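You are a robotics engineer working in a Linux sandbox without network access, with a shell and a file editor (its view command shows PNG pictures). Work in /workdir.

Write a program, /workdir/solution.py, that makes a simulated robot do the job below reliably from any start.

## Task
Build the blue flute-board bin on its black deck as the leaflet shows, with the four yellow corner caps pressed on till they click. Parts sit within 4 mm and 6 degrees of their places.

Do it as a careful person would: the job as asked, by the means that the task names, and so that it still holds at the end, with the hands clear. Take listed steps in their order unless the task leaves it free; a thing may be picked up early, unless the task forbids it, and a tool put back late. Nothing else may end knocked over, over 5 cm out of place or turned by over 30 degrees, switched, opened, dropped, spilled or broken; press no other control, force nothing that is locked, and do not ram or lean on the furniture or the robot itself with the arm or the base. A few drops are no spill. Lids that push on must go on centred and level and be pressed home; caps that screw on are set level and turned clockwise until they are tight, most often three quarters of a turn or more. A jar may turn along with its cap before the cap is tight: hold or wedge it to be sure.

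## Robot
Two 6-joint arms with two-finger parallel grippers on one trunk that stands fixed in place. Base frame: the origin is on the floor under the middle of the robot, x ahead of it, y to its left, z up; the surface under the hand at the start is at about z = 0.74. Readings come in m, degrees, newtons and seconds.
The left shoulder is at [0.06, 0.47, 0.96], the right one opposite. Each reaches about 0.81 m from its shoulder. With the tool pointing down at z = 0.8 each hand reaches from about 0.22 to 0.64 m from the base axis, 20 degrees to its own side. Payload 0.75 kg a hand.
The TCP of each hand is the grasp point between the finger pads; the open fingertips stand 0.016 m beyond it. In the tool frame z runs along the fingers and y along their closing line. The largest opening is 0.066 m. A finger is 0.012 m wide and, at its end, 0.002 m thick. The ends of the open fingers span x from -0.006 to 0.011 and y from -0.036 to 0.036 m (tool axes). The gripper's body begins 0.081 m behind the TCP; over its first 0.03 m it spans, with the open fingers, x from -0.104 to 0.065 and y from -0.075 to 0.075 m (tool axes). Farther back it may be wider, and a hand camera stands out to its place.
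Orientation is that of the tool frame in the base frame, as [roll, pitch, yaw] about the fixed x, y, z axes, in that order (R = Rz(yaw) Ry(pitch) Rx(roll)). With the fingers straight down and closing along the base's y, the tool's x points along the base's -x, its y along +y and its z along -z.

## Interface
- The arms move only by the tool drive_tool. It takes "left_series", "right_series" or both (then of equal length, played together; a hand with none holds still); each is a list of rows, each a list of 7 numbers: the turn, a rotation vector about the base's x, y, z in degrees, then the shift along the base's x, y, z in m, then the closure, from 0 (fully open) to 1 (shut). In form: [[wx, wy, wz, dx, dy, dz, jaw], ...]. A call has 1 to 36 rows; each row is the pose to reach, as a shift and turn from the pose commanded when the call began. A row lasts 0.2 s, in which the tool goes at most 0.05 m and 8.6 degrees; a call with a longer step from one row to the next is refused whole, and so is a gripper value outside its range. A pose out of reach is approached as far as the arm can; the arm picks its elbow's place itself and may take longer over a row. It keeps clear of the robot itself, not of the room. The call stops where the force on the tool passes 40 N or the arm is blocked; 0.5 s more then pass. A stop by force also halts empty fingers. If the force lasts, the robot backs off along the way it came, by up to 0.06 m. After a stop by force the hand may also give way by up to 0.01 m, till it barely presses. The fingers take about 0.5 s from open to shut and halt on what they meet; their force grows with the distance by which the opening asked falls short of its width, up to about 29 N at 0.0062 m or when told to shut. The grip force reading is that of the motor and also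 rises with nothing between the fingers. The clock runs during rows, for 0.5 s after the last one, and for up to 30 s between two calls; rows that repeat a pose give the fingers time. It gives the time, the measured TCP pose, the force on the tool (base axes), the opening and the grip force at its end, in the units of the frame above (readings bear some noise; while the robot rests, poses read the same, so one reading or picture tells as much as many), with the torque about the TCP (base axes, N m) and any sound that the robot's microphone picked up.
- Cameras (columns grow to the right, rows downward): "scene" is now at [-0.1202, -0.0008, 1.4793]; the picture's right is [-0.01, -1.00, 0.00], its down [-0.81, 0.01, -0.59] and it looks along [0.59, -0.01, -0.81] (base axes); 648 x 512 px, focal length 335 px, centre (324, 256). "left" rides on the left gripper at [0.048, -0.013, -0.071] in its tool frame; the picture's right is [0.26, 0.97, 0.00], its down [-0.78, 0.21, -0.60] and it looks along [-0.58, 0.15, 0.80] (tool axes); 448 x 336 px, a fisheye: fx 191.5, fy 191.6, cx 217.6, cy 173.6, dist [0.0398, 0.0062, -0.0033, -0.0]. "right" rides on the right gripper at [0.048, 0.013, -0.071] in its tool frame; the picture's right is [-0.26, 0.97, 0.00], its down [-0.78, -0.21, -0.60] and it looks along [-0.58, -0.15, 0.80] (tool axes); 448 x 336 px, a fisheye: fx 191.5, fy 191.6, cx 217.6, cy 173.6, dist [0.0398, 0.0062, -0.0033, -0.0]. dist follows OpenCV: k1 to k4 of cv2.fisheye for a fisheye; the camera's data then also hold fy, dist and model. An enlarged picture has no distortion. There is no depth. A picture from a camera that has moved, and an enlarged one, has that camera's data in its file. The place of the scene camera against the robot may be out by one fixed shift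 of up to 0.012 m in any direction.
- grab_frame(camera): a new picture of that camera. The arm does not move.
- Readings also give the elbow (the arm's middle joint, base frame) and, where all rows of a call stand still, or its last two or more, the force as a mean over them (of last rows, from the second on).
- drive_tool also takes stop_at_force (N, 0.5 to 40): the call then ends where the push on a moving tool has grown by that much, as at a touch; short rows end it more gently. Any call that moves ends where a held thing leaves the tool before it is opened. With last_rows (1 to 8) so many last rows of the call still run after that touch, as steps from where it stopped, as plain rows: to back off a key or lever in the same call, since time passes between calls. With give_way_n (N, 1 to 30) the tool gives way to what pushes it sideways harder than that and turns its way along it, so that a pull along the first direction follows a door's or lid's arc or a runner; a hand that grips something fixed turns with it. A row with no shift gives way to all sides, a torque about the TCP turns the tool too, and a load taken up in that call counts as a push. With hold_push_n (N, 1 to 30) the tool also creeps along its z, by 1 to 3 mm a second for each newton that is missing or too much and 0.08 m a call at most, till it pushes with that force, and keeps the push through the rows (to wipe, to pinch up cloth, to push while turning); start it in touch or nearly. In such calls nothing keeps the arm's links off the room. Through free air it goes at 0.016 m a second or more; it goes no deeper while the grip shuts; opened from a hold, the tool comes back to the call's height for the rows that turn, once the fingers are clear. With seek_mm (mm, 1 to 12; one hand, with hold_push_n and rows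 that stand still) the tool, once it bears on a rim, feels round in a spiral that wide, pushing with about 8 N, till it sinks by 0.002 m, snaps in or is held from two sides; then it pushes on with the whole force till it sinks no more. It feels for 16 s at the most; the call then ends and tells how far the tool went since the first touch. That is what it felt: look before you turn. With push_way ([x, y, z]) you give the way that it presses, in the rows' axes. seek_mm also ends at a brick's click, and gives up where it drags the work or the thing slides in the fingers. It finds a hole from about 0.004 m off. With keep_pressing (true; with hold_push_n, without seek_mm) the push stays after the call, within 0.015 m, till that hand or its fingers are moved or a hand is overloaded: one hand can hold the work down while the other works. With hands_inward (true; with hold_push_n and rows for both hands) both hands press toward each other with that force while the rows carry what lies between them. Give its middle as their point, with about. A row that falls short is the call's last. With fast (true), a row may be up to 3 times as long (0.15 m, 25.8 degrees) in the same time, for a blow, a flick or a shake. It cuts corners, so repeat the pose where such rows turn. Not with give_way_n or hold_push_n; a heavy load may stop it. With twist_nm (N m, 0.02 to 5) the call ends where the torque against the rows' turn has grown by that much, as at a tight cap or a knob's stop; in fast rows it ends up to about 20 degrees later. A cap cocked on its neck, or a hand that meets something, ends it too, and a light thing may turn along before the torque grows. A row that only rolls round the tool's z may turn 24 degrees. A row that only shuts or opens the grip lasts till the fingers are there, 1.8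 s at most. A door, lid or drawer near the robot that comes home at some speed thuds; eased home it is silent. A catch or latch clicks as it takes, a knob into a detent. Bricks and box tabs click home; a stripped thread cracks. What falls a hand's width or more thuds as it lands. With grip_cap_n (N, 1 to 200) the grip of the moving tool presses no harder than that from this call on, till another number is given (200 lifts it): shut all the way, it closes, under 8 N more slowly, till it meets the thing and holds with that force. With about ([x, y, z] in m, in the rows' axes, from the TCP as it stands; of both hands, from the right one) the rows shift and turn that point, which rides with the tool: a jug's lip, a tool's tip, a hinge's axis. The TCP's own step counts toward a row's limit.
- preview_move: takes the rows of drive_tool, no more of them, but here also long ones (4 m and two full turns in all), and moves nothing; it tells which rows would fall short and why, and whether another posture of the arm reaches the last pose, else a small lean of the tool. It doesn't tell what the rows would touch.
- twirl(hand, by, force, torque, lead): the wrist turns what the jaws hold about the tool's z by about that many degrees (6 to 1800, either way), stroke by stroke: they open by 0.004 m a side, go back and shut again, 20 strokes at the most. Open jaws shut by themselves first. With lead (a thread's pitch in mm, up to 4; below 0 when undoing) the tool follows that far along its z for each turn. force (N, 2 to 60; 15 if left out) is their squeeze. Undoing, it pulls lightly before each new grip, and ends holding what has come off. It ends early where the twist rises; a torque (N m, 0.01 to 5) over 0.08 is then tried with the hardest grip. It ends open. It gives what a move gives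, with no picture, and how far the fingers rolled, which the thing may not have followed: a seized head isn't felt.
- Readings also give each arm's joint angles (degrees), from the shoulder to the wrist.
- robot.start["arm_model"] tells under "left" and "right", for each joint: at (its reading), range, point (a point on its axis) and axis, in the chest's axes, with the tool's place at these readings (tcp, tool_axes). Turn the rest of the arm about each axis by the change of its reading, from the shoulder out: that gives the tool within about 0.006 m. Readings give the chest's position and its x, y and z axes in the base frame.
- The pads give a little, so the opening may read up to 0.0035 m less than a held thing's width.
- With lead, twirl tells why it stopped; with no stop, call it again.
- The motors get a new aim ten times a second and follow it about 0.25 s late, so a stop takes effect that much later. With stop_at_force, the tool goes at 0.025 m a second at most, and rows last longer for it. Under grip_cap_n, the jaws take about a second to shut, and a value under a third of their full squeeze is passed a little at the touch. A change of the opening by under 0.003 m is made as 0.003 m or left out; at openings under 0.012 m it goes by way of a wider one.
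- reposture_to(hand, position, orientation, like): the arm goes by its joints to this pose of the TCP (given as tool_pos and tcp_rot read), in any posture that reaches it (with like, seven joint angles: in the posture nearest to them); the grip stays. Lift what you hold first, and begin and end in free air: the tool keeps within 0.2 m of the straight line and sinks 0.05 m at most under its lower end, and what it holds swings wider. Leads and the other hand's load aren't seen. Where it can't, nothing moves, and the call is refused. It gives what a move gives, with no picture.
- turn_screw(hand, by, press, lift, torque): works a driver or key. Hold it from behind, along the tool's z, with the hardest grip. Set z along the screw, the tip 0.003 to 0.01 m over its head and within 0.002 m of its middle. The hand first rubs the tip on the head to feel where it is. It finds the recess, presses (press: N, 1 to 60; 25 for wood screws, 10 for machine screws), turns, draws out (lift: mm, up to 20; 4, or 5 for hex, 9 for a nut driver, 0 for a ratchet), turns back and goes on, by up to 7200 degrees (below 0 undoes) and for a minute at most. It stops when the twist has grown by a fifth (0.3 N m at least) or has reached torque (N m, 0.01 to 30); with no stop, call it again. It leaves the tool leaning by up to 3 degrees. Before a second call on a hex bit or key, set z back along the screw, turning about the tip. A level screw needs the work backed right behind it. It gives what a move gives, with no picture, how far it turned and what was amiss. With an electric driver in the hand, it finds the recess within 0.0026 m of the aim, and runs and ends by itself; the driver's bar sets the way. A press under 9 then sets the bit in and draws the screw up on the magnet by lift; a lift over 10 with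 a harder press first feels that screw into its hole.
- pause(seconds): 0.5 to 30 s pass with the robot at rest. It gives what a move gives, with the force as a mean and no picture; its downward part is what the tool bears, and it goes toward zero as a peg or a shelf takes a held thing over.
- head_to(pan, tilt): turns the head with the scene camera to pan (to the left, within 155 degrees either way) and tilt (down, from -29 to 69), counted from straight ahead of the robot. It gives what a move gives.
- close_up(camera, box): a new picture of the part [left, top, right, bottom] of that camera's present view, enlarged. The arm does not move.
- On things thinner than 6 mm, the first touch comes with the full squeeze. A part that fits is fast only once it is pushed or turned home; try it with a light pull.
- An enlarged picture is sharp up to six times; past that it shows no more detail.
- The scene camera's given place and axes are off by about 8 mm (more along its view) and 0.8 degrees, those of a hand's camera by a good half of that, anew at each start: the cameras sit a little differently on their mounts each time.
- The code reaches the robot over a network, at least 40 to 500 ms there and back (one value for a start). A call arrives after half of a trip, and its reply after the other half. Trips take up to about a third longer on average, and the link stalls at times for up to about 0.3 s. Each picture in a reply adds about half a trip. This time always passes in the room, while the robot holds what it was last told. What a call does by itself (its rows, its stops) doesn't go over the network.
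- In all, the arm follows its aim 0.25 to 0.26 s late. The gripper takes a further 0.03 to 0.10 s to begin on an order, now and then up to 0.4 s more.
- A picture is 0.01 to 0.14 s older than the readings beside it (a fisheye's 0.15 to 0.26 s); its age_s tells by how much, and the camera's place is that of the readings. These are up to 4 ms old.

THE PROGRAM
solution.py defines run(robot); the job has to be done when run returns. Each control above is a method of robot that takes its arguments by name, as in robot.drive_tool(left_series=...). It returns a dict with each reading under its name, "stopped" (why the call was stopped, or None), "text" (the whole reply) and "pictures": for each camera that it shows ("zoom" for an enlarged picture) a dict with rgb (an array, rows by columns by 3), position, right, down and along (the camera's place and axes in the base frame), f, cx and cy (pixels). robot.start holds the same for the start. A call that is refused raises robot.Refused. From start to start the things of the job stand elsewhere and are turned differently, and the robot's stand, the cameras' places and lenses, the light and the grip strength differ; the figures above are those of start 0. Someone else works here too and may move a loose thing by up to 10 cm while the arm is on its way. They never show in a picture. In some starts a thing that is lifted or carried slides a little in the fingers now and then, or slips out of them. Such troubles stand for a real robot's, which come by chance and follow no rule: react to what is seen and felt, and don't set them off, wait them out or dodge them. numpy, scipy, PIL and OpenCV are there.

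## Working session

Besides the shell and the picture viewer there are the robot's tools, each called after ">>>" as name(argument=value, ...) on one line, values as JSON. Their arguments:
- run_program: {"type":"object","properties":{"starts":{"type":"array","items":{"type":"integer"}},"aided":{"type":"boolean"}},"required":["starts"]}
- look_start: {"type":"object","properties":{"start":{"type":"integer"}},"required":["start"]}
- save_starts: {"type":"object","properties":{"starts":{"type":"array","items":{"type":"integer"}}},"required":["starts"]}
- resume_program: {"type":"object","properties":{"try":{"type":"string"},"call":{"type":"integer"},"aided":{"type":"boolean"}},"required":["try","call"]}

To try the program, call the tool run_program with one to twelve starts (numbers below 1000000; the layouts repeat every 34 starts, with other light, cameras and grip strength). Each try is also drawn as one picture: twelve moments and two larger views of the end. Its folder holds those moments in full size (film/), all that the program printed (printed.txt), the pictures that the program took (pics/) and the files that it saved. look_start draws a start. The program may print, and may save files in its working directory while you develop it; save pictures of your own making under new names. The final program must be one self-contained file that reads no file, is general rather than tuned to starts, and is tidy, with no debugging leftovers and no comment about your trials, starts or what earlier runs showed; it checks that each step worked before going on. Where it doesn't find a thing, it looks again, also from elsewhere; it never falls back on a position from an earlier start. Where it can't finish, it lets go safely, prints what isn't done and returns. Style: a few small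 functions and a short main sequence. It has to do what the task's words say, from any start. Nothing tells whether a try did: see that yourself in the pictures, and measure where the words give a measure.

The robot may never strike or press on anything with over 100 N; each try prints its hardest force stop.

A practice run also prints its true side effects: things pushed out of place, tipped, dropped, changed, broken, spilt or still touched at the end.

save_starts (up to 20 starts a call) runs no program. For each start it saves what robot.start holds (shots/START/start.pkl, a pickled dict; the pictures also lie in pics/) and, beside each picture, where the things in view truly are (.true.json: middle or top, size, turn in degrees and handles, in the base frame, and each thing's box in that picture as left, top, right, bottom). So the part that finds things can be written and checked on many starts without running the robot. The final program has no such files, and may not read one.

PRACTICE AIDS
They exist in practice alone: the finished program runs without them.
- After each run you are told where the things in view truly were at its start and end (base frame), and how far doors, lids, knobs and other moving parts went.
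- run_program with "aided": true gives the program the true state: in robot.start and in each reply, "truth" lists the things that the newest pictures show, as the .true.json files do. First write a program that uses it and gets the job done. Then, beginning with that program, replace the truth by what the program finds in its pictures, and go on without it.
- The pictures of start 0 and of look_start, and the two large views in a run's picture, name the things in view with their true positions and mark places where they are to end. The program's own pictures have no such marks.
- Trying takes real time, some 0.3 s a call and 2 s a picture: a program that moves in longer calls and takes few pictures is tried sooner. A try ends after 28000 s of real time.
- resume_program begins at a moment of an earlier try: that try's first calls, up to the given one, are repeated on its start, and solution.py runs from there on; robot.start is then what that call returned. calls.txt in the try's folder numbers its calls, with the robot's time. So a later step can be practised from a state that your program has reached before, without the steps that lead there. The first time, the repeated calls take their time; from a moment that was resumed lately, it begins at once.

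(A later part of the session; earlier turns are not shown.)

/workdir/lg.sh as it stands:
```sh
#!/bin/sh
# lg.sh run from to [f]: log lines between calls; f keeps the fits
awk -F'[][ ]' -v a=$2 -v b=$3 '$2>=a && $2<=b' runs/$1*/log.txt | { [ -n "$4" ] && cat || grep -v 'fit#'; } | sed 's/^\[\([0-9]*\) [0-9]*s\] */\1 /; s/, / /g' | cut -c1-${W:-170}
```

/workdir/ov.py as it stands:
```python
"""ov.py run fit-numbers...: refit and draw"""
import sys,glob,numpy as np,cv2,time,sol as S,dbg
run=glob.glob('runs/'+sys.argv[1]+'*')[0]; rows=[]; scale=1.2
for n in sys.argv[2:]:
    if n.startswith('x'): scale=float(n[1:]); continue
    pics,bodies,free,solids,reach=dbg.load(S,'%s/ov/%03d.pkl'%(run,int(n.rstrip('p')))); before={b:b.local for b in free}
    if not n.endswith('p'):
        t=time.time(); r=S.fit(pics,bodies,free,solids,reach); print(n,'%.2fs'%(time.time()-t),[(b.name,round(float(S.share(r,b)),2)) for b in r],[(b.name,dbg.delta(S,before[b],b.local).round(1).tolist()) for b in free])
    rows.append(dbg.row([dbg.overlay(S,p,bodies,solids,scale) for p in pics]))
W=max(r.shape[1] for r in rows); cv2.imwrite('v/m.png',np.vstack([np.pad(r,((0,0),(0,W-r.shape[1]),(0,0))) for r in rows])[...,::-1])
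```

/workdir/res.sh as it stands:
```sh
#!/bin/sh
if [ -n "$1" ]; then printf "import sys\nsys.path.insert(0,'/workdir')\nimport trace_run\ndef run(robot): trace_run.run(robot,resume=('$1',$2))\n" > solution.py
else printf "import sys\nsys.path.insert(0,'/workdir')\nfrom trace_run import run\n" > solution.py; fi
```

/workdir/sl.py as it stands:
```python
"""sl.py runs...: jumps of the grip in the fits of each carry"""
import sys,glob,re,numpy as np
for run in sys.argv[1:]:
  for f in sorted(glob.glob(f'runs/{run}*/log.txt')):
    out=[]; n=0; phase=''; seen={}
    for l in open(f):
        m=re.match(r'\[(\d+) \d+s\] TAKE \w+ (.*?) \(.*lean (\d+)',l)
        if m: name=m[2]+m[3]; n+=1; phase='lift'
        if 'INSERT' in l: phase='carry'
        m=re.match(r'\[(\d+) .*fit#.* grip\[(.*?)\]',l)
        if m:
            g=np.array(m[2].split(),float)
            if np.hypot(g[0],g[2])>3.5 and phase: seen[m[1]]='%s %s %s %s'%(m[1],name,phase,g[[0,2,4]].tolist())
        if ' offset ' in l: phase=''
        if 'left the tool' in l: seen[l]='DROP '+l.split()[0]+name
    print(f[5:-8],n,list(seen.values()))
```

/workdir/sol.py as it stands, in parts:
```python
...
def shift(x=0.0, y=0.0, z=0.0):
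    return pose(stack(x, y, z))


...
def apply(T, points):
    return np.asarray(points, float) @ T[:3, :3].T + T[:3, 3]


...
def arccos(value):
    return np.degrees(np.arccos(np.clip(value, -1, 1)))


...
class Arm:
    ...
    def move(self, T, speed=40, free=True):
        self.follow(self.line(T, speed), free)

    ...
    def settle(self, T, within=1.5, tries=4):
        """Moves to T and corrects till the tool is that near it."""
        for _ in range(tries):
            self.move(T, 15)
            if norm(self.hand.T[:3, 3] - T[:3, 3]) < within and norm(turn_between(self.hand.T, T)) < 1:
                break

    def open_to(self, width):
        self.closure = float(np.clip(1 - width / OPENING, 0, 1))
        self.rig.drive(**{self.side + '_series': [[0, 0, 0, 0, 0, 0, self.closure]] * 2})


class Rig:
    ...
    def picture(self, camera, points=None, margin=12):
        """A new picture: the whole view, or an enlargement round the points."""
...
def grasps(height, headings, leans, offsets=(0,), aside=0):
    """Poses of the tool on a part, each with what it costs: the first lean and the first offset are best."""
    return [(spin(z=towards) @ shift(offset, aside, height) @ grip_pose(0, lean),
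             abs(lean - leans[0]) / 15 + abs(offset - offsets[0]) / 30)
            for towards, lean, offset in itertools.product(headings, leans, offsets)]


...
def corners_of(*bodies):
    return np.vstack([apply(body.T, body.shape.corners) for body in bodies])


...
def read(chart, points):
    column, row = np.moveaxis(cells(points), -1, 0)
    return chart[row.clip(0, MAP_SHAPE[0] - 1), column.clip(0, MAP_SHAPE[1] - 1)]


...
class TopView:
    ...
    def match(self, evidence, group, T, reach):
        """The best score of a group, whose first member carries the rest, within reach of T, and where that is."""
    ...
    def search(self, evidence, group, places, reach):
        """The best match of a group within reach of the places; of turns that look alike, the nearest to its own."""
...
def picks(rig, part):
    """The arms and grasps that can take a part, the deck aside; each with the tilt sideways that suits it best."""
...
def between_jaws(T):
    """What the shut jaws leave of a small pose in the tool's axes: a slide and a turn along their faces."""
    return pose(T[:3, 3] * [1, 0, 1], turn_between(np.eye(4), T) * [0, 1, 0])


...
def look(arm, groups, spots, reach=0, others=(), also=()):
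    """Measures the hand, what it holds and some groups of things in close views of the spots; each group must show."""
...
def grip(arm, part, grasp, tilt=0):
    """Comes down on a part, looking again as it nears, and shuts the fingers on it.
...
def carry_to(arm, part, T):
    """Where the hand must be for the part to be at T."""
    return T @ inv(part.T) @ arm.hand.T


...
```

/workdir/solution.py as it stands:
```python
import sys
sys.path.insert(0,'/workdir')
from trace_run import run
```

```bash
cd /workdir && python3 sl.py 02 03 2>&1 | tail -60 | cut -c1-400; python3 ov.py 034_start52 x0.9 29 31
```

```text
020_start2 0 []
021_start2 1 []
022_start2 1 []
023_start2 2 []
024_start2 4 []
028_start0 12 ['648 short wall30 carry [-5.0, 3.1, 0.0]']
028_start1 15 []
028_start3 3 []
028_start5 15 ['35 post45 lift [4.6, -4.7, 0.1]']
029_start0 16 []
029_start17 16 ['1549 cap30 lift [-2.3, -5.5, -0.3]']
029_start2 15 ['207 post10 carry [0.2, -5.6, 0.3]']
029_start3 15 []
029_start6 15 ['428 short wall10 carry [0.9, 5.5, -0.0]', 'DROP [703channel30', '706 channel30 lift [4.5, 7.5, 3.5]']
029_start9 7 []
030_start17 0 []
031_start12 15 ['357 post30 lift [5.2, 4.9, -2.3]']
031_start15 15 ['79 post30 lift [5.6, 7.2, -1.5]', '86 post30 carry [2.7, 4.5, -1.3]']
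031_start4 16 []
031_start7 16 []
031_start8 10 ['501 short wall10 carry [1.3, 4.7, -0.5]']
031_start9 15 []
032_start6 1 []
033_start6 1 []
034_start39 15 ['506 long wall10 lift [-0.3, -3.9, -0.0]']
034_start44 15 []
034_start45 13 ['447 short wall10 carry [0.6, 3.8, -0.2]', '600 divider10 carry [0.8, 5.8, -0.1]', 'DROP [674channel10']
034_start47 5 []
034_start48 16 ['98 post30 lift [4.5, 7.3, 0.5]', '105 post30 carry [3.2, 3.0, -2.0]']
034_start50 15 []
034_start52 4 ['53 post30 lift [11.1, 12.8, -4.2]', 'DROP [54post30', '61 post30 carry [-1.6, -3.8, -1.3]', '289 post20 lift [2.2, -4.4, 0.2]', '296 post20 carry [-6.5, 5.2, -0.6]']
034_start53 15 []
034_start6 15 ['668 channel20 lift [-1.8, -3.6, -0.2]']
034_start8 19 []
29 0.75s [('post', 0.6), ('stand', 0.85), ('post', 0.84), ('post', 0.88), ('post', 0.89), ('cap', 0.86), ('cap', 0.5), ('cap', 0.23), ('channel', 0.0), ('channel', 0.0), ('cap', 0.66)] [('right hand', [-0.7, 0.1, -1.1, -0.6, 0.4, 0.0]), ('grip', [0.0, 0.0, 0.0, 0.0, 0.0, 0.0]), ('post', [-0.0, 0.0, 0.0, 0.4, 0.0, -0.9]), ('stand', [-0.0, -0.0, -0.0, 0.0, 0.0, 0.0]), ('post', [-0.0, 0.0, -0.1, 0.1, 0.1, -0.0]), ('post', [-0.3, 0.3, -0.0, 0.2, 0.3, 0.3]), ('post', [-0.2, -0.8, -0.1, -0.5, 0.1, 0.1]), ('cap', [-0.0, -0.0, 0.0, -0.0, 0.0, -0.3]), ('cap', [0.1, 0.2, 0.0, -0.0, 0.0, 0.1]), ('cap', [0.0, -0.2, 0.0, -0.0, -0.0, 0.0]), ('channel', [0.0, 0.0, 0.0, -0.0, 0.0, 0.0]), ('channel', [0.0, 0.0, 0.0, -0.0, 0.0, -0.0]), ('cap', [0.2, 0.4, -0.0, -0.0, -0.0, 0.2])]
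31 0.14s [('post', 0.58)] [('right hand', [2.7, 0.5, 1.7, 0.9, -0.9, -0.0]), ('grip', [11.1, 0.1, 12.7, -0.6, -4.2, 0.5])]
```

View /workdir/v/m.png

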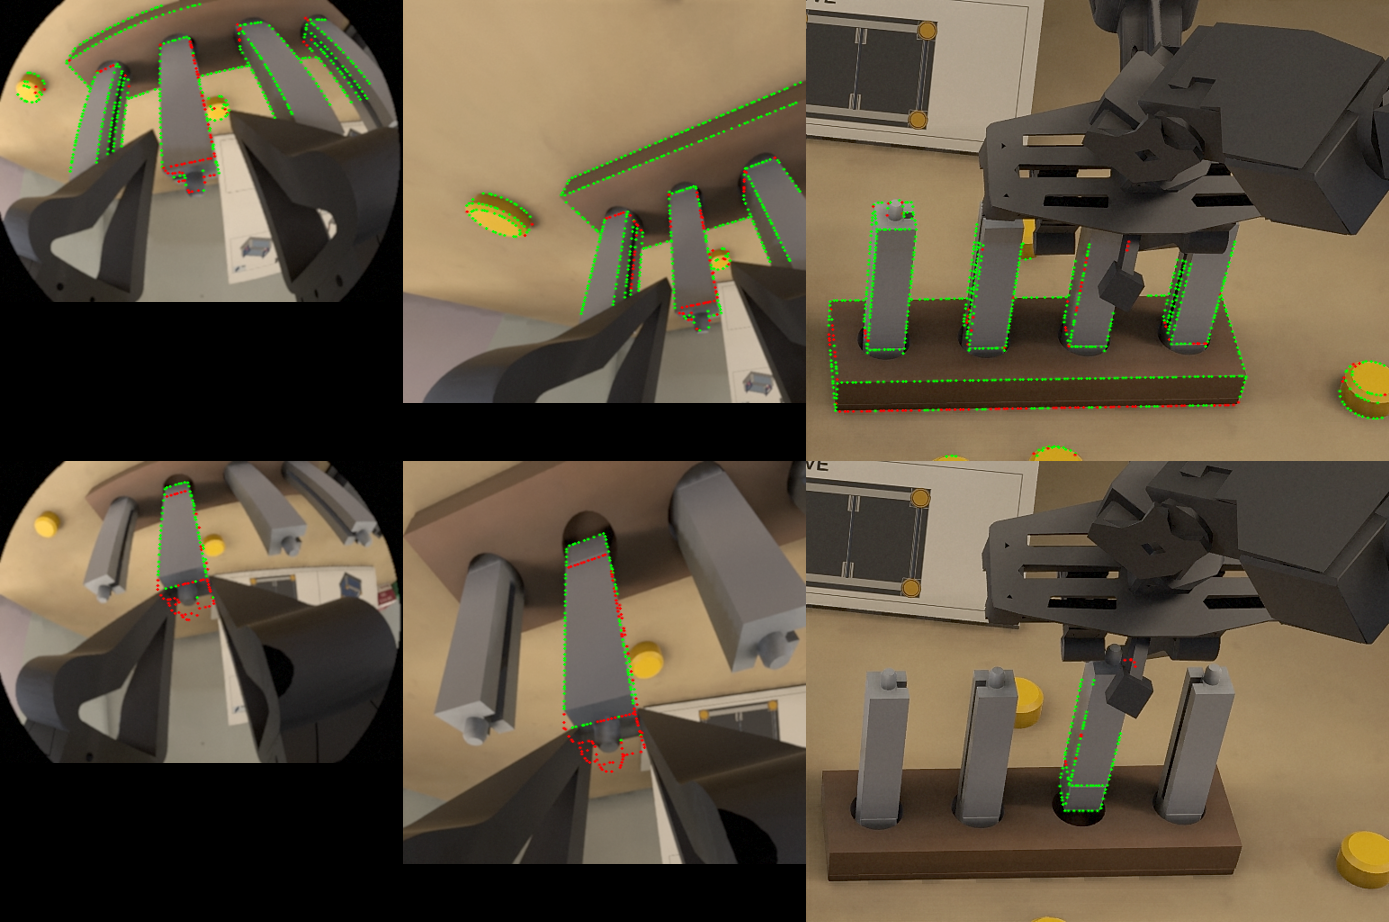

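```bash
cd /workdir && cat > sl2.py <<'E'
import sys,glob,re,numpy as np
rows=[]
for f in sorted(glob.glob('runs/02[89]*/log.txt')+glob.glob('runs/0[3-9]*/log.txt')):
    L=open(f).read().split('\n'); cur=None
    for l in L:
        m=re.match(r'\[(\d+) \d+s\] TAKE (\w+) post \((.*?)\) lean (\d+) head (\S+)',l)
        if m: cur=dict(run=f[5:-8],call=m[1],side=m[2],p=np.array(m[3].split(','),float),lean=int(m[4]),head=float(m[5]),g=np.zeros(6)); 
        m=re.match(r'\[(\d+) .*fit#\d+ \S+ po=(\S+) \|(.*)',l)
        if m and cur:
            k=re.search(r'grip\[(.*?)\]',m[3]); 
            if float(m[2])>cur.get('s',0): cur['s']=float(m[2]); cur['g']=np.array(k[1].split(),float) if k else np.zeros(6)
        if ('INSERT' in l or 'TROUBLE' in l) and cur: rows.append(cur); cur=None
for r in sorted(rows,key=lambda r:(r['lean'],r['g'][2])):
    rel=round((r['head']-r['p'][2])/90)%4*90; d=r['p'][:2]-[60,-470 if r['side']=='right' else 470]
    if r['lean']>10 or abs(r['g']).max()>1.5: print(r['run'],r['call'],r['side'],'lean',r['lean'],'rel',rel,'r %.0f'%np.hypot(*d),'off %.0f'%((r['head']-np.degrees(np.arctan2(d[1],d[0]))+180)%360-180),r['g'][[0,2,4]],r.get('s'))
print(len(rows),[ (k,sum(r['lean']==k for r in rows)) for k in (0,10,20,30,45)])
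E
python3 sl2.py
```

```text
029_start2 174 right lean 10 rel 90 r 495 off -59 [-0.3 -0.5 -0.6] 0.87
034_start8 214 right lean 10 rel 90 r 402 off -59 [ 0.1 -0.5 -0.3] 0.74
028_start0 197 left lean 10 rel 0 r 517 off 54 [-2.7  2.2 -0.4] 0.68
034_start52 264 right lean 20 rel 90 r 625 off -37 [ 2.9 -2.7 -0.1] 0.51
028_start1 16 right lean 20 rel 0 r 414 off -50 [ 1.  -1.5 -1. ] 0.78
028_start0 119 right lean 20 rel 90 r 600 off -37 [-1.8 -1.1  0.6] 0.68
031_start4 256 right lean 20 rel 90 r 621 off -40 [-0.3 -1.  -0.6] 0.87
034_start6 91 right lean 20 rel 0 r 447 off -20 [-0.1 -0.9 -0.7] 0.91
028_start1 89 right lean 20 rel 90 r 458 off -55 [ 0.4 -0.6 -0.9] 0.78
029_start3 251 right lean 20 rel 90 r 594 off -24 [ 0.5 -0.6 -0.8] 0.88
034_start48 164 right lean 20 rel 0 r 535 off -14 [ 0.3 -0.5 -0.8] 0.78
034_start39 119 right lean 20 rel 0 r 612 off -23 [ 0.1 -0.3 -0.9] 0.76
029_start2 248 right lean 20 rel 180 r 404 off 39 [0. 0. 0.] 0.87
031_start8 14 right lean 20 rel 90 r 450 off 28 [0. 0. 0.] 0.79
031_start9 181 right lean 20 rel 90 r 555 off -56 [-0.3 -0.  -0.8] 0.83
034_start45 75 right lean 20 rel 180 r 528 off 79 [0. 0. 0.] 0.87
034_start47 14 right lean 20 rel 0 r 636 off -22 [0. 0. 0.] None
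034_start47 58 right lean 20 rel 0 r 636 off -22 [0. 0. 0.] None
034_start52 169 right lean 20 rel 90 r 593 off 57 [0. 0. 0.] 0.81
034_start6 179 right lean 20 rel 90 r 469 off -26 [0. 0. 0.] 0.9
034_start6 242 right lean 20 rel 0 r 422 off -6 [0. 0. 0.] 0.88
034_start8 14 right lean 20 rel 90 r 450 off 28 [0. 0. 0.] 0.79
029_start17 12 left lean 20 rel 90 r 624 off 34 [-1.4  0.3 -0.9] 0.76
029_start17 537 right lean 30 rel 0 r 528 off -51 [-0.1 -1.6 -0.8] 0.82
028_start5 210 right lean 30 rel 0 r 650 off -23 [-0.6 -1.4 -0.8] 0.78
034_start44 72 right lean 30 rel 0 r 521 off -30 [ 0.6 -1.1 -0.7] 0.76
031_start12 14 right lean 30 rel 90 r 659 off -9 [-0.2 -0.8 -0.6] 0.86
034_start50 231 right lean 30 rel 0 r 499 off -27 [-1.5 -0.5 -0.6] 0.79
029_start0 183 right lean 30 rel 0 r 633 off -41 [-0.7 -0.4 -0.7] 0.67
031_start9 272 right lean 30 rel 90 r 469 off -48 [ 0.3 -0.4 -1. ] 0.88
034_start50 14 right lean 30 rel 90 r 592 off -40 [-0.  -0.3 -0.7] 0.83
034_start50 112 right lean 30 rel 0 r 557 off -37 [-0.2 -0.3 -0.8] 0.85
031_start15 358 right lean 30 rel 0 r 663 off -3 [ 0.1 -0.2 -0.9] 0.86
034_start48 14 right lean 30 rel 0 r 572 off -25 [ 0.3 -0.2 -0.7] 0.77
028_start0 276 right lean 30 rel 0 r 634 off -40 [0. 0. 0.] 0.77
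029_start0 119 right lean 30 rel 180 r 599 off 52 [0. 0. 0.] 0.8
029_start17 414 left lean 30 rel 0 r 655 off 38 [0. 0. 0.] 0.86
029_start3 65 right lean 30 rel 180 r 559 off 77 [0. 0. 0.] 0.87
029_start9 80 right lean 30 rel 270 r 469 off 132 [0. 0. 0.] 0.75
031_start12 212 right lean 30 rel 0 r 652 off -5 [0. 0. 0.] 0.83
034_start39 14 right lean 30 rel 90 r 636 off -27 [0. 0. 0.] 0.85
034_start47 25 right lean 30 rel 0 r 636 off -22 [0. 0. 0.] None
034_start47 36 right lean 30 rel 90 r 658 off -26 [0. 0. 0.] None
034_start53 14 right lean 30 rel 90 r 648 off 1 [0. 0. 0.] 0.89
034_start53 110 right lean 30 rel 0 r 649 off -4 [0. 0. 0.] 0.92
034_start53 175 right lean 30 rel 90 r 655 off -9 [0. 0. 0.] 0.91
034_start53 289 right lean 30 rel 0 r 650 off 6 [0. 0. 0.] 0.91
031_start12 329 right lean 30 rel 0 r 669 off -13 [ 5.2  4.9 -2.3] 0.66
031_start15 49 right lean 30 rel 90 r 668 off -8 [ 5.6  7.2 -1.5] 0.68
034_start48 74 right lean 30 rel 90 r 597 off -30 [4.5 7.3 0.5] 0.67
034_start52 32 right lean 30 rel 90 r 565 off -29 [11.1 12.7 -4.2] 0.58
028_start5 12 right lean 45 rel 90 r 674 off -27 [ 4.6 -4.7  0.1] 0.62
028_start5 277 right lean 45 rel 0 r 701 off -32 [ 0.5 -1.7 -1.6] 0.78
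028_start0 369 right lean 45 rel 180 r 671 off 45 [ 0.5 -1.4  0.1] 0.8
029_start17 605 left lean 45 rel 90 r 690 off 42 [-2.4 -1.1 -1. ] 0.87
034_start39 188 right lean 45 rel 0 r 663 off -32 [-0.4 -1.  -1.2] 0.74
031_start15 113 right lean 45 rel 0 r 677 off -12 [-0.4 -0.7 -0.8] 0.85
029_start9 268 right lean 45 rel 90 r 556 off 36 [0. 0. 0.] None
029_start9 282 right lean 45 rel 90 r 556 off 37 [0. 0. 0.] None
029_start9 295 right lean 45 rel 90 r 556 off 37 [0. 0. 0.] None
029_start9 308 right lean 45 rel 90 r 557 off 38 [0. 0. 0.] None
029_start9 321 right lean 45 rel 90 r 557 off 39 [0. 0. 0.] None
031_start12 113 right lean 45 rel 90 r 685 off -18 [0. 0. 0.] 0.78
031_start15 220 right lean 45 rel 90 r 691 off -17 [0. 0. 0.] 0.78
034_start47 47 right lean 45 rel 0 r 684 off -30 [0. 0. 0.] None
029_start0 283 right lean 45 rel 180 r 671 off 45 [-0.   0.3 -0.2] 0.71
034_start50 336 right lean 45 rel 90 r 526 off -32 [-0.5  0.3 -0.7] 0.79
034_start8 278 right lean 45 rel 180 r 357 off 126 [-0.1  0.7  0.8] 0.74
031_start9 77 right lean 45 rel 270 r 429 off -133 [0.4 0.8 0.6] 0.77
034_start39 300 right lean 60 rel 90 r 694 off -35 [ 0.4 -0.9 -1.4] 0.85
028_start5 370 right lean 60 rel 90 r 731 off -38 [-0.5 -0.7 -1. ] 0.87
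108 [(0, 0), (10, 40), (20, 20), (30, 28), (45, 18)]
```

```bash
cd /workdir && ls runs/034_start52/*.pkl; cat > v/HOOK.py <<'E'
def _h():
    import sol as S
    from dbg import log
    i0=S.insert
    def insert(arm,part,seat):
        log('grip',arm.grip.local[:3,3],'opening',arm.opening,arm.rig.reply[arm.side+'_finger_force']); raise SystemExit
    S.insert=insert
    d0=S.Rig.drive
    def drive(self,**a):
        r=d0(self,**a); log('     drive',[round(v*1000,1) for v in list(a.values())[0][-1][3:6]],len(list(a.values())[0]),'ff',r['right_finger_force'],'op',r['right_opening'],'F',r['right_ft_force'],'M',r['right_moment']); return r
    S.Rig.drive=drive
_h()
E
touch v/JOINTS; echo 1 > v/STOP; ./res.sh 034_start52 10
```

```text
runs/034_start52/state_10.pkl
runs/034_start52/state_165.pkl
runs/034_start52/state_226.pkl
runs/034_start52/state_260.pkl
runs/034_start52/state_300.pkl
runs/034_start52/state_305.pkl
runs/034_start52/state_310.pkl
runs/034_start52/state_315.pkl
runs/034_start52/state_65.pkl
runs/034_start52/state_99.pkl
```

>>> resume_program(try="034_start52", call=10, aided=true)

```text
start 52: the program ran to its end; ended at 98 s after 43 calls; force stops 0; side effects: fb post2 is still touched; picture: runs/035_start52/film.png
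truly, at the start (base frame, m): bin deck middle [0.523, 0.089, 0.754], turned -22.0 degrees; grooved corner post middle [0.557, -0.078, 0.806], turned -88.0 degrees; grooved corner post middle [0.558, -0.133, 0.806], turned 2.0 degrees; grooved corner post middle [0.56, -0.188, 0.806], turned -88.0 degrees; grooved corner post middle [0.562, -0.243, 0.806], turned 2.0 degrees; long bin wall middle [0.516, 0.368, 0.791], turned -74.0 degrees; edge channel middle [0.351, -0.25, 0.748], turned 66.0 degrees; long bin wall middle [0.565, 0.382, 0.791], turned -74.0 degrees; edge channel middle [0.435, -0.33, 0.748], turned 85.0 degrees; short bin wall middle [0.372, 0.327, 0.793], turned -74.0 degrees; short bin wall middle [0.42, 0.341, 0.793], turned -74.0 degrees; short bin wall middle [0.468, 0.355, 0.793], turned -74.0 degrees; corner cap middle [0.471, -0.11, 0.748], turned 105.0 degrees; corner cap middle [0.478, -0.164, 0.748], turned -9.0 degrees; corner cap middle [0.658, -0.166, 0.748], turned -176.0 degrees; corner cap middle [0.54, -0.343, 0.748], turned 88.0 degrees
truly, at the end (base frame, m): bin deck middle [0.523, 0.089, 0.754], turned -22.0 degrees; grooved corner post middle [0.557, -0.078, 0.806], turned -88.0 degrees; grooved corner post middle [0.558, -0.133, 0.806], turned 2.0 degrees; grooved corner post middle [0.562, -0.189, 0.828], turned -89.0 degrees; grooved corner post middle [0.562, -0.243, 0.806], turned 2.0 degrees; long bin wall middle [0.516, 0.368, 0.791], turned -74.0 degrees; edge channel middle [0.351, -0.25, 0.748], turned 66.0 degrees; long bin wall middle [0.565, 0.382, 0.791], turned -74.0 degrees; edge channel middle [0.435, -0.33, 0.748], turned 85.0 degrees; short bin wall middle [0.372, 0.327, 0.793], turned -74.0 degrees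; short bin wall middle [0.42, 0.341, 0.793], turned -74.0 degrees; short bin wall middle [0.468, 0.355, 0.793], turned -74.0 degrees; corner cap middle [0.471, -0.11, 0.748], turned 105.0 degrees; corner cap middle [0.478, -0.164, 0.748], turned -9.0 degrees; corner cap middle [0.658, -0.166, 0.748], turned -176.0 degrees; corner cap middle [0.54, -0.343, 0.748], turned 88.0 degrees
```

```bash
cd /workdir && W=250 ./lg.sh 035_start52 32 61 f | grep -v 'ra='
```

```text
32 drive [np.float64(-0.4) np.float64(1.0) np.float64(-0.1)] 2 ff 0.1 op 0.066 F [8.7 -2.3 4.2] M [-0.02 0.15 -0.02]
32 J moved [-0.11 -0.51  0.32  0.07  0.11  0.  ] lead [-0.3  -1.24  0.06  0.32  0.02 -0.3 ] learnt [[-0.05 -0.1 0.13] [0.03 0.05 0.06]] F [ 8.7 -2.3  4.2]
32 E [-0.08  0.26 -0.07  0.15 -0.11 -0.08] mm [-1.1  0.3  0.7]
32 TAKE right post (547,-183,-88) lean 30 head 2 tilt 0 cost 1.3
33 drive [0 0 0] 2 ff 0.1 op 0.04 F [5.4 -1.2 0.0] M [-0.1 -0.3 0.04]
34 drive [np.float64(284.0) np.float64(387.2) np.float64(-170.1)] 23 ff 0.0 op 0.04 F [-5.4 -4.0 1.4] M [-0.14 0.22 -0.13]
34 J moved [ 60.65  53.45 -30.17 -21.27 -46.5   89.58] lead [ 0.13 -0.36 -0.82 -0.38 -0.03  0.16] learnt [[-0.01 -0.0 0.02] [0.01 -0.0 0.01]] F [-5.4 -4.   1.4]
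34 E [-0.   -0.06 -0.13 -0.22  0.24 -0.02] mm [-0.4  0.6 -1.3]
35 drive [np.float64(0.7) np.float64(-0.4) np.float64(24.1)] 2 ff 0.0 op 0.04 F [7.0 4.6 -4.4] M [-0.06 0.16 -0.08]
35 J moved [ 0.08 -0.06  0.01 -0.55  0.04  0.34] lead [ 0.05 -2.71 -0.9   0.05  0.39 -0.2 ] learnt [[-0.02 -0.02 -0.03] [0.01 -0.02 0.04]] F [ 7.   4.6 -4.4]
35 E [-0.08 -0.01 -0.13  0.33  0.19 -0.35] mm [ 0.   0.2 -0.4]
39 fit#023 0.9s po=0.74 st=0.78 po=0.90 po=0.78 po=0.83 ca=0.80 ca=0.43 ca=0.23 ch=0.00 ch=0.00 ca=0.65 | cap[1.3 1.5 -0.0 0.0 0.0 0.0]
40 drive [np.float64(-0.4) np.float64(-8.7) np.float64(-61.3)] 4 ff 0.0 op 0.04 F [0.8 0.3 5.0] M [-0.14 0.26 -0.12]
40 J moved [-0.54  2.01  3.36 -1.74 -5.31  2.54] lead [-0.21 -0.14 -0.52  0.1   0.16 -0.18] learnt [[-0.01 -0.02 -0.06] [0.01 -0.02 0.07]] F [0.8 0.3 5. ]
40 E [-0.05  0.19 -0.46  0.19  0.29 -0.35] mm [-1.1 -0.3 -0.5]
43 fit#024 0.9s po=0.80 st=0.83 po=0.87 po=0.86 po=0.84 ca=0.81 ca=0.43 ca=0.23 ch=0.00 ch=0.00 ca=0.65 | 
44 drive [np.float64(-0.3) np.float64(3.5) np.float64(-29.1)] 3 ff 0.0 op 0.04 F [0.9 0.6 4.5] M [-0.13 0.26 -0.08]
44 J moved [ 0.22  2.96  0.59 -2.4  -2.86  3.53] lead [ 0.02 -0.1  -0.41  0.34  0.   -0.47] learnt [[-0.03 0.04 -0.21] [0.02 0.03 -0.04]] F [0.9 0.6 4.5]
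44 E [-0.11  0.13 -0.1   0.34 -0.02 -0.45] mm [-0.3  0.3  1. ]
47 fit#025 0.6s po=0.53 st=0.85 po=0.83 po=0.88 po=0.90 ca=0.85 ca=0.43 ca=0.23 ch=0.00 ch=0.00 ca=0.58 | hand[-0.3 0.4 -1.0 -0.4 0.5 0.0] post[-0.1 -0.8 -0.1 -0.4 0.1 0.0]
47 fit#026 0.7s po=0.55 st=0.86 po=0.83 po=0.88 po=0.90 ca=0.84 ca=0.43 ca=0.23 ch=0.00 ch=0.00 ca=0.58 | hand[-0.3 0.4 -1.0 -0.4 0.5 -0.0] post[-0.2 -0.9 -0.1 -0.5 0.1 0.0]
47 fit#027 0.8s po=0.56 st=0.85 po=0.83 po=0.88 po=0.90 ca=0.85 ca=0.44 ca=0.23 ch=0.00 ch=0.00 ca=0.57 | hand[-0.3 0.4 -1.1 -0.4 0.5 -0.0] post[-0.2 -1.0 -0.1 -0.5 0.1 0.1]
48 drive [np.float64(0.0) np.float64(-0.5) np.float64(-1.6)] 2 ff 0.0 op 0.04 F [0.7 0.4 3.9] M [-0.18 0.2 -0.08]
48 J moved [ 0.1   0.13  0.23 -1.08 -0.25  0.92] lead [ 0.11 -0.16 -0.17 -0.06 -0.27  0.01] learnt [[-0.07 0.08 -0.24] [-0.01 0.06 -0.07]] F [0.7 0.4 3.9]
48 E [ 0.04 -0.01  0.19 -0.27 -0.28  0.3 ] mm [ 0.2 -0.2  0.5]
49 drive [0 0 0] 2 ff 32.7 op 0.0191 F [1.8 2.0 7.2] M [-0.21 0.32 -0.12]
50 drive [np.float64(5.2) np.float64(0.0) np.float64(73.2)] 7 ff 32.8 op 0.019 F [2.4 3.2 -6.1] M [-0.07 0.03 -0.04]
50 J moved [-0.11 -3.74 -2.57  3.13  6.19 -4.01] lead [-0.12 -2.82 -0.75  0.02 -0.09 -0.16] learnt [[-0.04 0.07 -0.15] [0.0 0.05 -0.02]] F [ 2.4  3.2 -6.1]
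50 E [ 0.06 -0.15  0.08 -0.19 -0.36  0.08] mm [-0.6 -1.  -1.6]
53 fit#028 0.2s po=0.50 | grip[-0.8 -0.3 -4.0 -0.5 -1.6 0.1]
53 fit#029 0.1s po=0.53 | hand[3.1 0.2 1.9 0.1 -0.0 0.4] grip[5.4 -0.2 8.1 -0.5 -0.7 0.3]
53 fit#030 0.2s po=0.57 | hand[3.3 0.4 1.8 1.0 -1.9 -0.1] grip[9.0 -0.0 13.4 -0.3 -2.4 0.1]
53 grip [-0.75 -0.25 -4.03] opening 19.0 32.8
```

```bash
cd /workdir && cat > v/HOOK.py <<'E'
def _h():
    import sol as S, numpy as np
    from dbg import log
    def state(arm,part):
        rig=arm.rig; rig.picture(rig.scene,S.corners_of(part)); c=S.apply(part.T,part.shape.middle)
        t=min((t for t in rig.robot.truth if 'post' in t['name']),key=lambda t:S.norm(1000*np.array(t['centre'])[:2]-c[:2]))
        r=rig.reply; log('  hand',arm.hand.T[:3,3],'model',c,'true',t['centre'],t.get('tilt'),'F',arm.force,'M',r['right_moment'],'op',arm.opening,r['right_finger_force'])
    def take(way):
        arm, part = way.arm, way.part
        S.grip(arm, part, way.grasp, way.tilt)
        part.parent, part.seat, part.local = arm.grip, None, S.between_jaws(S.inv(arm.hand.T) @ part.T @ way.grasp) @ S.inv(way.grasp)
        T=part.T; state(arm,part)
        for z in (4,8,12,16,20,28,36,45):
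            arm.move(S.carry_to(arm, part, T @ S.shift(z=z)), 8); state(arm,part)
        raise SystemExit
    S.take=take
_h()
E
rm v/JOINTS
```

```text
(no output)
```

>>> resume_program(try="034_start52", call=10, aided=true)

```text
start 52: the program ran to its end; ended at 109 s after 59 calls; force stops 0; side effects: fb post2 is still touched; picture: runs/036_start52/film.png
truly, at the start (base frame, m): bin deck middle [0.523, 0.089, 0.754], turned -22.0 degrees; grooved corner post middle [0.557, -0.078, 0.806], turned -88.0 degrees; grooved corner post middle [0.558, -0.133, 0.806], turned 2.0 degrees; grooved corner post middle [0.56, -0.188, 0.806], turned -88.0 degrees; grooved corner post middle [0.562, -0.243, 0.806], turned 2.0 degrees; long bin wall middle [0.516, 0.368, 0.791], turned -74.0 degrees; edge channel middle [0.351, -0.25, 0.748], turned 66.0 degrees; long bin wall middle [0.565, 0.382, 0.791], turned -74.0 degrees; edge channel middle [0.435, -0.33, 0.748], turned 85.0 degrees; short bin wall middle [0.372, 0.327, 0.793], turned -74.0 degrees; short bin wall middle [0.42, 0.341, 0.793], turned -74.0 degrees; short bin wall middle [0.468, 0.355, 0.793], turned -74.0 degrees; corner cap middle [0.471, -0.11, 0.748], turned 105.0 degrees; corner cap middle [0.478, -0.164, 0.748], turned -9.0 degrees; corner cap middle [0.658, -0.166, 0.748], turned -176.0 degrees; corner cap middle [0.54, -0.343, 0.748], turned 88.0 degrees
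truly, at the end (base frame, m): bin deck middle [0.523, 0.089, 0.754], turned -22.0 degrees; grooved corner post middle [0.557, -0.078, 0.806], turned -88.0 degrees; grooved corner post middle [0.559, -0.133, 0.806], turned 2.0 degrees; grooved corner post middle [0.562, -0.186, 0.842], turned -89.0 degrees; grooved corner post middle [0.563, -0.243, 0.806], turned 2.0 degrees; long bin wall middle [0.516, 0.368, 0.791], turned -74.0 degrees; edge channel middle [0.351, -0.25, 0.748], turned 66.0 degrees; long bin wall middle [0.565, 0.382, 0.791], turned -74.0 degrees; edge channel middle [0.435, -0.33, 0.748], turned 85.0 degrees; short bin wall middle [0.372, 0.327, 0.793], turned -74.0 degrees; short bin wall middle [0.42, 0.341, 0.793], turned -74.0 degrees; short bin wall middle [0.468, 0.355, 0.793], turned -74.0 degrees; corner cap middle [0.471, -0.11, 0.748], turned 105.0 degrees; corner cap middle [0.478, -0.164, 0.748], turned -9.0 degrees; corner cap middle [0.658, -0.166, 0.748], turned -176.0 degrees; corner cap middle [0.54, -0.343, 0.748], turned 88.0 degrees
```

```bash
cd /workdir && W=250 ./lg.sh 036_start52 32 100 | grep -v 'ra='
```

```text
53 hand [ 547.89 -182.71  845.92] model [ 547.25 -182.56  806.75] true [0.56 -0.187 0.807] 0 F [-5.2 -4.3  3.5] M [0.24 -0.1 0.08] op 19.2 33.5
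55 hand [ 547.8  -182.81  846.82] model [ 547.15 -182.66  807.65] true [0.56 -0.187 0.807] 0 F [ 2.9  2.6 -5.7] M [-0.07 0.01 0.03] op 19.2 32.9
57 hand [ 547.69 -182.61  853.22] model [ 547.12 -182.35  814.05] true [0.56 -0.187 0.814] 0 F [ 2.5  1.2 -7.6] M [0.19 -0.23 0.13] op 19.2 33.8
59 hand [ 547.99 -182.12  858.02] model [ 547.41 -181.86  818.85] true [0.562 -0.187 0.807] 3 F [ 1.5  1.5 -6.8] M [0.12 -0.16 0.1] op 19.400000000000002 32.5
61 hand [ 548.6  -182.8   862.12] model [ 547.75 -182.77  822.96] true [0.562 -0.187 0.811] 2 F [ 0.8 -0.5 -7.9] M [0.13 -0.18 0.09] op 19.099999999999998 33.4
63 hand [ 548.7  -182.5   866.82] model [ 548.12 -182.24  827.65] true [0.562 -0.187 0.816] 3 F [12.7  9.  -4. ] M [-0.18 0.23 -0.13] op 19.099999999999998 32.6
65 hand [ 547.41 -183.89  873.22] model [ 546.69 -183.68  834.05] true [0.561 -0.188 0.823] 2 F [ 1.3  1.  -7.9] M [0.15 -0.23 0.15] op 19.099999999999998 33.3
67 hand [ 548.5  -182.89  881.92] model [ 547.78 -182.93  842.75] true [0.562 -0.188 0.831] 2 F [ 2.5  0.7 -7.6] M [0.15 -0.19 0.16] op 19.099999999999998 33.4
69 hand [ 548.27 -181.14  892.02] model [ 547.56 -180.88  852.86] true [0.562 -0.186 0.841] 2 F [ 5.   4.2 -4.6] M [-0.26 0.15 -0.12] op 19.099999999999998 32.9
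```

```bash
cd /workdir && python3 - <<'E'
s=open('v/HOOK.py').read()
s=s.replace("        arm, part = way.arm, way.part\n","        arm, part = way.arm, way.part\n        way=min(S.picks(arm.rig,part),key=lambda w:w.cost); log('lean',S.arccos(-way.grasp[2,2]))\n")
open('v/HOOK.py','w').write(s)
E
```

```text
(no output)
```

>>> resume_program(try="034_start52", call=10, aided=true)

```text
start 52: the program ran to its end; ended at 113 s after 61 calls; force stops 0; side effects: fb post2 is still touched; picture: runs/037_start52/film.png
truly, at the start (base frame, m): bin deck middle [0.523, 0.089, 0.754], turned -22.0 degrees; grooved corner post middle [0.557, -0.078, 0.806], turned -88.0 degrees; grooved corner post middle [0.558, -0.133, 0.806], turned 2.0 degrees; grooved corner post middle [0.56, -0.188, 0.806], turned -88.0 degrees; grooved corner post middle [0.562, -0.243, 0.806], turned 2.0 degrees; long bin wall middle [0.516, 0.368, 0.791], turned -74.0 degrees; edge channel middle [0.351, -0.25, 0.748], turned 66.0 degrees; long bin wall middle [0.565, 0.382, 0.791], turned -74.0 degrees; edge channel middle [0.435, -0.33, 0.748], turned 85.0 degrees; short bin wall middle [0.372, 0.327, 0.793], turned -74.0 degrees; short bin wall middle [0.42, 0.341, 0.793], turned -74.0 degrees; short bin wall middle [0.468, 0.355, 0.793], turned -74.0 degrees; corner cap middle [0.471, -0.11, 0.748], turned 105.0 degrees; corner cap middle [0.478, -0.164, 0.748], turned -9.0 degrees; corner cap middle [0.658, -0.166, 0.748], turned -176.0 degrees; corner cap middle [0.54, -0.343, 0.748], turned 88.0 degrees
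truly, at the end (base frame, m): bin deck middle [0.523, 0.089, 0.754], turned -22.0 degrees; grooved corner post middle [0.557, -0.078, 0.806], turned -88.0 degrees; grooved corner post middle [0.558, -0.133, 0.806], turned 2.0 degrees; grooved corner post middle [0.562, -0.188, 0.853], turned -88.0 degrees; grooved corner post middle [0.562, -0.243, 0.806], turned 2.0 degrees; long bin wall middle [0.516, 0.368, 0.791], turned -74.0 degrees; edge channel middle [0.351, -0.25, 0.748], turned 66.0 degrees; long bin wall middle [0.565, 0.382, 0.791], turned -74.0 degrees; edge channel middle [0.435, -0.33, 0.748], turned 85.0 degrees; short bin wall middle [0.372, 0.327, 0.793], turned -74.0 degrees; short bin wall middle [0.42, 0.341, 0.793], turned -74.0 degrees; short bin wall middle [0.468, 0.355, 0.793], turned -74.0 degrees; corner cap middle [0.471, -0.11, 0.748], turned 105.0 degrees; corner cap middle [0.478, -0.164, 0.748], turned -9.0 degrees; corner cap middle [0.658, -0.166, 0.748], turned -176.0 degrees; corner cap middle [0.54, -0.343, 0.748], turned 88.0 degrees
```

```bash
cd /workdir && W=250 ./lg.sh 037_start52 32 100 | grep -v 'ra='
```

```text
32 lean 9.999999999999902
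55 hand [ 547.59 -182.6   844.22] model [ 547.53 -182.55  806.68] true [0.56 -0.188 0.807] 0 F [10.1  5.  -0.8] M [0.13 -0.27 0.05] op 19.2 33.2
57 hand [ 549.59 -181.31  851.62] model [ 549.84 -181.12  814.08] true [0.562 -0.186 0.814] 0 F [15.2  8.8 -5.1] M [-0.12 0.15 -0.03] op 19.2 32.9
59 hand [ 547.39 -182.31  851.02] model [ 547.32 -182.2   813.48] true [0.56 -0.188 0.813] 0 F [14.8  8.6 -4.6] M [0.1 -0.24 0.07] op 19.2 33.2
61 hand [ 546.7  -183.69  854.02] model [ 546.44 -183.71  816.48] true [0.559 -0.189 0.817] 0 F [ 2.2  2.2 -7.7] M [0.18 -0.23 0.05] op 19.2 32.8
63 hand [ 547.4  -183.09  859.32] model [ 547.34 -183.17  821.78] true [0.56 -0.188 0.822] 0 F [ 1.1  0.3 -6.9] M [0.2 -0.24 -0.02] op 19.2 32.9
65 hand [ 547.6  -183.19  863.52] model [ 547.47 -183.14  825.98] true [0.56 -0.188 0.826] 0 F [ 0.3  1.6 -6.9] M [0.08 -0.28 -0.01] op 19.2 33.6
67 hand [ 548.5  -182.69  872.92] model [ 548.37 -182.64  835.38] true [0.561 -0.188 0.835] 0 F [ 0.4  0.2 -7.3] M [0.08 -0.23 0.02] op 19.2 32.9
69 hand [ 548.4  -182.79  880.52] model [ 548.14 -182.88  842.98] true [0.561 -0.188 0.843] 1 F [ 0.9  0.  -7.3] M [0.18 -0.25 -0.04] op 19.2 32.6
71 hand [ 548.8  -182.59  890.42] model [ 548.99 -182.4   852.88] true [0.562 -0.188 0.853] 0 F [ 8.  5. -5.] M [0.1 -0.31 0.0] op 19.2 32.9
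```

```bash
cd /workdir && cat > v/HOOK.py <<'E'
def _h():
    import sol as S, numpy as np
    from dbg import log
    def truez(arm,part):
        rig=arm.rig; rig.picture(rig.scene,S.corners_of(part)); c=S.apply(part.T,part.shape.middle)
        t=min((t for t in rig.robot.truth if 'post' in t['name']),key=lambda t:S.norm(1000*np.array(t['centre'])[:2]-c[:2]))
        return 1000*t['centre'][2],t.get('tilt')
    def take(way):
        arm, part = way.arm, way.part; rig=arm.rig
        near=[t for t in rig.things if t is not part and S.norm((t.T-part.T)[:2,3])<250]
        for lean,cases in ((30,[(0,100),(-3,100),(-6,100),(-9,100),(0,88),(-6,88),(2,100)]),(10,[(0,100),(3,100)])):
            for k,(dx,h) in enumerate(cases):
                g=S.grasps(h,(90,),(lean,),(dx,))[0][0]
                if k==0: S.grip(arm,part,g)
                res=[]
                for n in range(5):
                    arm.open_to(40)
                    if n==0: S.look(arm,[[part]],S.apply(part.T@g,S.box((-45,45),(-30,30),(-15,45))),0,near)
                    arm.settle(part.T@g,1); arm.open_to(0); z0=arm.hand.T[2,3]; T=arm.hand.T
                    arm.move(S.shift(z=15)@T,8); arm.open_to(0)
                    z,tilt=truez(arm,part); up=z-806.5; res.append('%.0f/%.0f t%s'%(up,arm.hand.T[2,3]-z0,tilt))
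                    arm.move(S.shift(z=-up+1)@arm.hand.T,8)
                log('RESULT',lean,dx,h,res)
            arm.open_to(40); arm.move(S.shift(z=50)@arm.hand.T)
        raise SystemExit
    S.take=take
_h()
E
```

```text
(no output)
```

>>> resume_program(try="034_start52", call=10, aided=true)

```text
start 52: the program ran to its end; ended at 596 s after 486 calls; force stops 0; side effects: none; picture: runs/038_start52/film.png
truly, at the start (base frame, m): bin deck middle [0.523, 0.089, 0.754], turned -22.0 degrees; grooved corner post middle [0.557, -0.078, 0.806], turned -88.0 degrees; grooved corner post middle [0.558, -0.133, 0.806], turned 2.0 degrees; grooved corner post middle [0.56, -0.188, 0.806], turned -88.0 degrees; grooved corner post middle [0.562, -0.243, 0.806], turned 2.0 degrees; long bin wall middle [0.516, 0.368, 0.791], turned -74.0 degrees; edge channel middle [0.351, -0.25, 0.748], turned 66.0 degrees; long bin wall middle [0.565, 0.382, 0.791], turned -74.0 degrees; edge channel middle [0.435, -0.33, 0.748], turned 85.0 degrees; short bin wall middle [0.372, 0.327, 0.793], turned -74.0 degrees; short bin wall middle [0.42, 0.341, 0.793], turned -74.0 degrees; short bin wall middle [0.468, 0.355, 0.793], turned -74.0 degrees; corner cap middle [0.471, -0.11, 0.748], turned 105.0 degrees; corner cap middle [0.478, -0.164, 0.748], turned -9.0 degrees; corner cap middle [0.658, -0.166, 0.748], turned -176.0 degrees; corner cap middle [0.54, -0.343, 0.748], turned 88.0 degrees
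truly, at the end (base frame, m): bin deck middle [0.523, 0.089, 0.754], turned -22.0 degrees; grooved corner post middle [0.563, -0.073, 0.806], turned -86.0 degrees; grooved corner post middle [0.567, -0.127, 0.806], turned 0.0 degrees; grooved corner post middle [0.572, -0.18, 0.806], turned -95.0 degrees; grooved corner post middle [0.575, -0.237, 0.806], turned 4.0 degrees; long bin wall middle [0.516, 0.368, 0.791], turned -74.0 degrees; edge channel middle [0.351, -0.25, 0.748], turned 66.0 degrees; long bin wall middle [0.565, 0.382, 0.791], turned -74.0 degrees; edge channel middle [0.435, -0.33, 0.748], turned 85.0 degrees; short bin wall middle [0.372, 0.327, 0.793], turned -74.0 degrees; short bin wall middle [0.42, 0.341, 0.793], turned -74.0 degrees; short bin wall middle [0.468, 0.355, 0.793], turned -74.0 degrees; corner cap middle [0.471, -0.11, 0.748], turned 105.0 degrees; corner cap middle [0.478, -0.164, 0.748], turned -9.0 degrees; corner cap middle [0.658, -0.166, 0.748], turned -176.0 degrees; corner cap middle [0.54, -0.343, 0.748], turned 88.0 degrees
```

```bash
cd /workdir && W=250 ./lg.sh 038_start52 32 1000 | grep -v 'ra='
```

```text
95 RESULT 30 0 100 ['16/15 t0' '18/17 t0' '16/15 t2' '16/15 t0' '16/16 t1']
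144 RESULT 30 -3 100 ['14/14 t0' '14/14 t0' '16/15 t1' '16/15 t2' '14/14 t1']
193 RESULT 30 -6 100 ['14/13 t1' '18/17 t0' '32/14 t1' '16/14 t1' '14/14 t1']
239 RESULT 30 -9 100 ['16/15 t1' '16/15 t1' '16/16 t1' '16/15 t1' '16/15 t1']
285 RESULT 30 0 88 ['16/15 t1' '18/17 t1' '2/15 t3' '14/14 t1' '16/15 t1']
333 RESULT 30 -6 88 ['16/15 t0' '16/16 t0' '16/14 t1' '16/16 t1' '14/15 t1']
373 RESULT 30 2 100 ['14/15 t1' '14/14 t1' '16/17 t1' '14/15 t0' '16/15 t0']
446 RESULT 10 0 100 ['18/16 t0' '14/14 t1' '18/18 t1' '16/15 t1' '16/17 t0']
494 RESULT 10 3 100 ['14/14 t1' '14/13 t1' '12/11 t1' '16/15 t0' '18/18 t2']
```

```bash
cd /workdir && W=250 ./lg.sh 034_start45 650 679 f | grep -v 'ra='; W=250 ./lg.sh 034_start45 802 830 f | grep -v 'ra='; sed -n 664,676p runs/034_start45/calls.txt;  W=250 ./lg.sh 029_start6 675 710 f | grep -v 'ra='; W=250 ./lg.sh 034_start45 440 452 f | grep -v 'ra='
```

```text
650 TAKE right channel (289,-385,42) lean 10 head 42 tilt 6 cost 4.2
657 fit#217 0.3s ch=0.93 ca=0.00 ch=0.83 | hand[0.3 -0.8 1.6 -0.3 0.0 -0.0]
662 fit#232 0.2s ch=0.90 ca=0.00 ch=0.82 | hand[-2.7 2.0 -1.5 -1.7 -0.1 -0.2]
666 fit#247 0.2s ch=0.91 ca=0.00 ch=0.90 | hand[0.1 1.4 -0.4 -1.3 0.2 0.1]
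672 fit#248 0.2s ch=0.94 | hand[-0.7 -0.4 -0.5 1.4 0.1 -0.4]
672 INSERT channel (0,-70,180) joints [63 61 39 4 72 -18]
674 says ['heard: thud' 'stopped in row 7 (right hand): the held thing left the tool; the commanded pose is now the measured one']
674 TROUBLE the right arm is held up
679 SURVEY
802 DIFFERS ['channel(313,-384,37) e[-0.0 -1.0 0.0] a-0 tilt180']
802 TAKE right channel (294,-377,36) lean 0 head 36 tilt 0 cost 2.2
809 fit#358 0.2s ch=0.88 ca=0.38 | hand[0.9 -2.7 -3.6 -1.0 0.4 -0.1] cap[-0.7 0.4 -0.0 0.0 -0.0 0.0]
813 fit#373 0.2s ch=0.79 ca=0.38 | hand[-0.0 4.1 -3.5 -0.2 0.4 -0.7]
818 fit#388 0.1s ch=0.91 ca=0.38 | hand[0.2 4.6 -13.8 0.8 0.7 -0.0]
819 says ['stopped in row 2 (right hand): the force on the tool passed its limit at 52 N (the readings are from after the stop); the commanded pose is now the me']
820 says ['stopped in row 2 (right hand): the force on the tool passed its limit at 55 N (the readings are from after the stop); the commanded pose is now the me']
821 says ['stopped in row 2 (right hand): the force on the tool passed its limit at 61 N (the readings are from after the stop); the commanded pose is now the me']
822 says ['stopped in row 2 (right hand): the force on the tool passed its limit at 51 N (the readings are from after the stop); the commanded pose is now the me']
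827 fit#389 0.2s ch=0.89 | hand[0.2 -2.2 -1.6 0.0 0.2 -0.1] grip[-0.1 -1.1 -0.7 0.2 -0.9 -0.2]
827 INSERT channel (0,70,180) joints [57 59 43 2 79 62]
664 663.8 s grab_frame
665 663.9 s close_up
666 664.0 s close_up
667 665.2 s drive_tool
668 666.4 s drive_tool
669 668.4 s drive_tool
670 668.4 s grab_frame
671 668.5 s close_up
672 668.6 s close_up
673 671.0 s drive_tool
674 673.5 s drive_tool
675 674.5 s drive_tool
676 675.7 s drive_tool
676 SURVEY
679 TAKE right channel (245,-152,-84) lean 30 head 96 tilt -12 cost 6.5
686 fit#237 0.5s ch=0.96 wa=0.17 st=0.88 po=0.00 po=0.45 ca=0.83 ca=0.80 ch=0.86 ca=0.00 | hand[0.4 0.2 1.7 0.1 0.2 0.1] stand[0.8 -0.3 -0.0 -0.0 0.0 -0.0]
692 fit#238 0.5s ch=0.91 wa=0.65 st=0.86 po=0.00 po=0.59 ca=0.84 ca=0.78 ch=0.84 ca=0.00 | hand[0.8 0.8 -0.1 0.1 0.1 -0.4] stand[1.6 -2.1 -0.0 -0.0 0.0 -0.3]
697 fit#239 0.3s ch=0.86 wa=0.49 st=0.62 po=0.00 po=0.79 ca=0.80 ca=0.77 ch=0.70 ca=0.00 | stand[-1.0 -0.4 0.0 0.0 -0.0 0.2]
703 says ['stopped in row 7 (right hand): the held thing left the tool; the commanded pose is now the measured one']
706 fit#240 0.1s ch=0.26 | hand[-0.8 3.9 4.6 -0.0 -0.2 0.4] grip[3.1 0.4 6.5 -0.5 1.6 -0.5]
706 fit#241 0.1s ch=0.25 | hand[-2.2 3.5 5.3 0.2 -0.3 0.7] grip[5.0 0.0 6.6 -0.2 2.7 -0.2]
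706 fit#242 0.1s ch=0.40 | hand[5.8 3.6 13.2 5.8 -0.0 -2.4] grip[4.5 -0.1 7.5 0.2 3.5 -0.1]
706 TROUBLE the channel is not where it was
440 fit#153 0.1s wa=0.90 | hand[-1.4 0.3 0.7 -0.2 -0.0 0.4]
440 INSERT short wall (-100,0,90) joints [-47 35 88 13 52 -46]
447 fit#158 0.5s wa=0.94 de=0.73 wa=0.84 wa=0.64 po=0.87 po=0.08 po=0.85 po=0.65 | hand[-0.5 -0.2 0.7 -0.0 0.1 -0.1] grip[0.6 0.1 3.8 0.1 -0.2 0.0]
447 offset [-12.4 -5.0 118.1 0.8 0.3 -1.8] grip [0.6 3.3 -0.2] lean [0.3 0.0] Fz -4.3
452 fit#159 0.8s wa=0.92 de=0.76 wa=0.78 wa=0.65 po=0.68 po=0.47 po=0.79 po=0.58 | hand[0.5 0.9 -0.7 -0.2 -0.3 -0.2]
452 offset [-0.2 1.3 94.9 0.1 -0.1 0.4] grip [0.7 3.8 -0.1] lean [0.3 0.1] Fz 4.9
```

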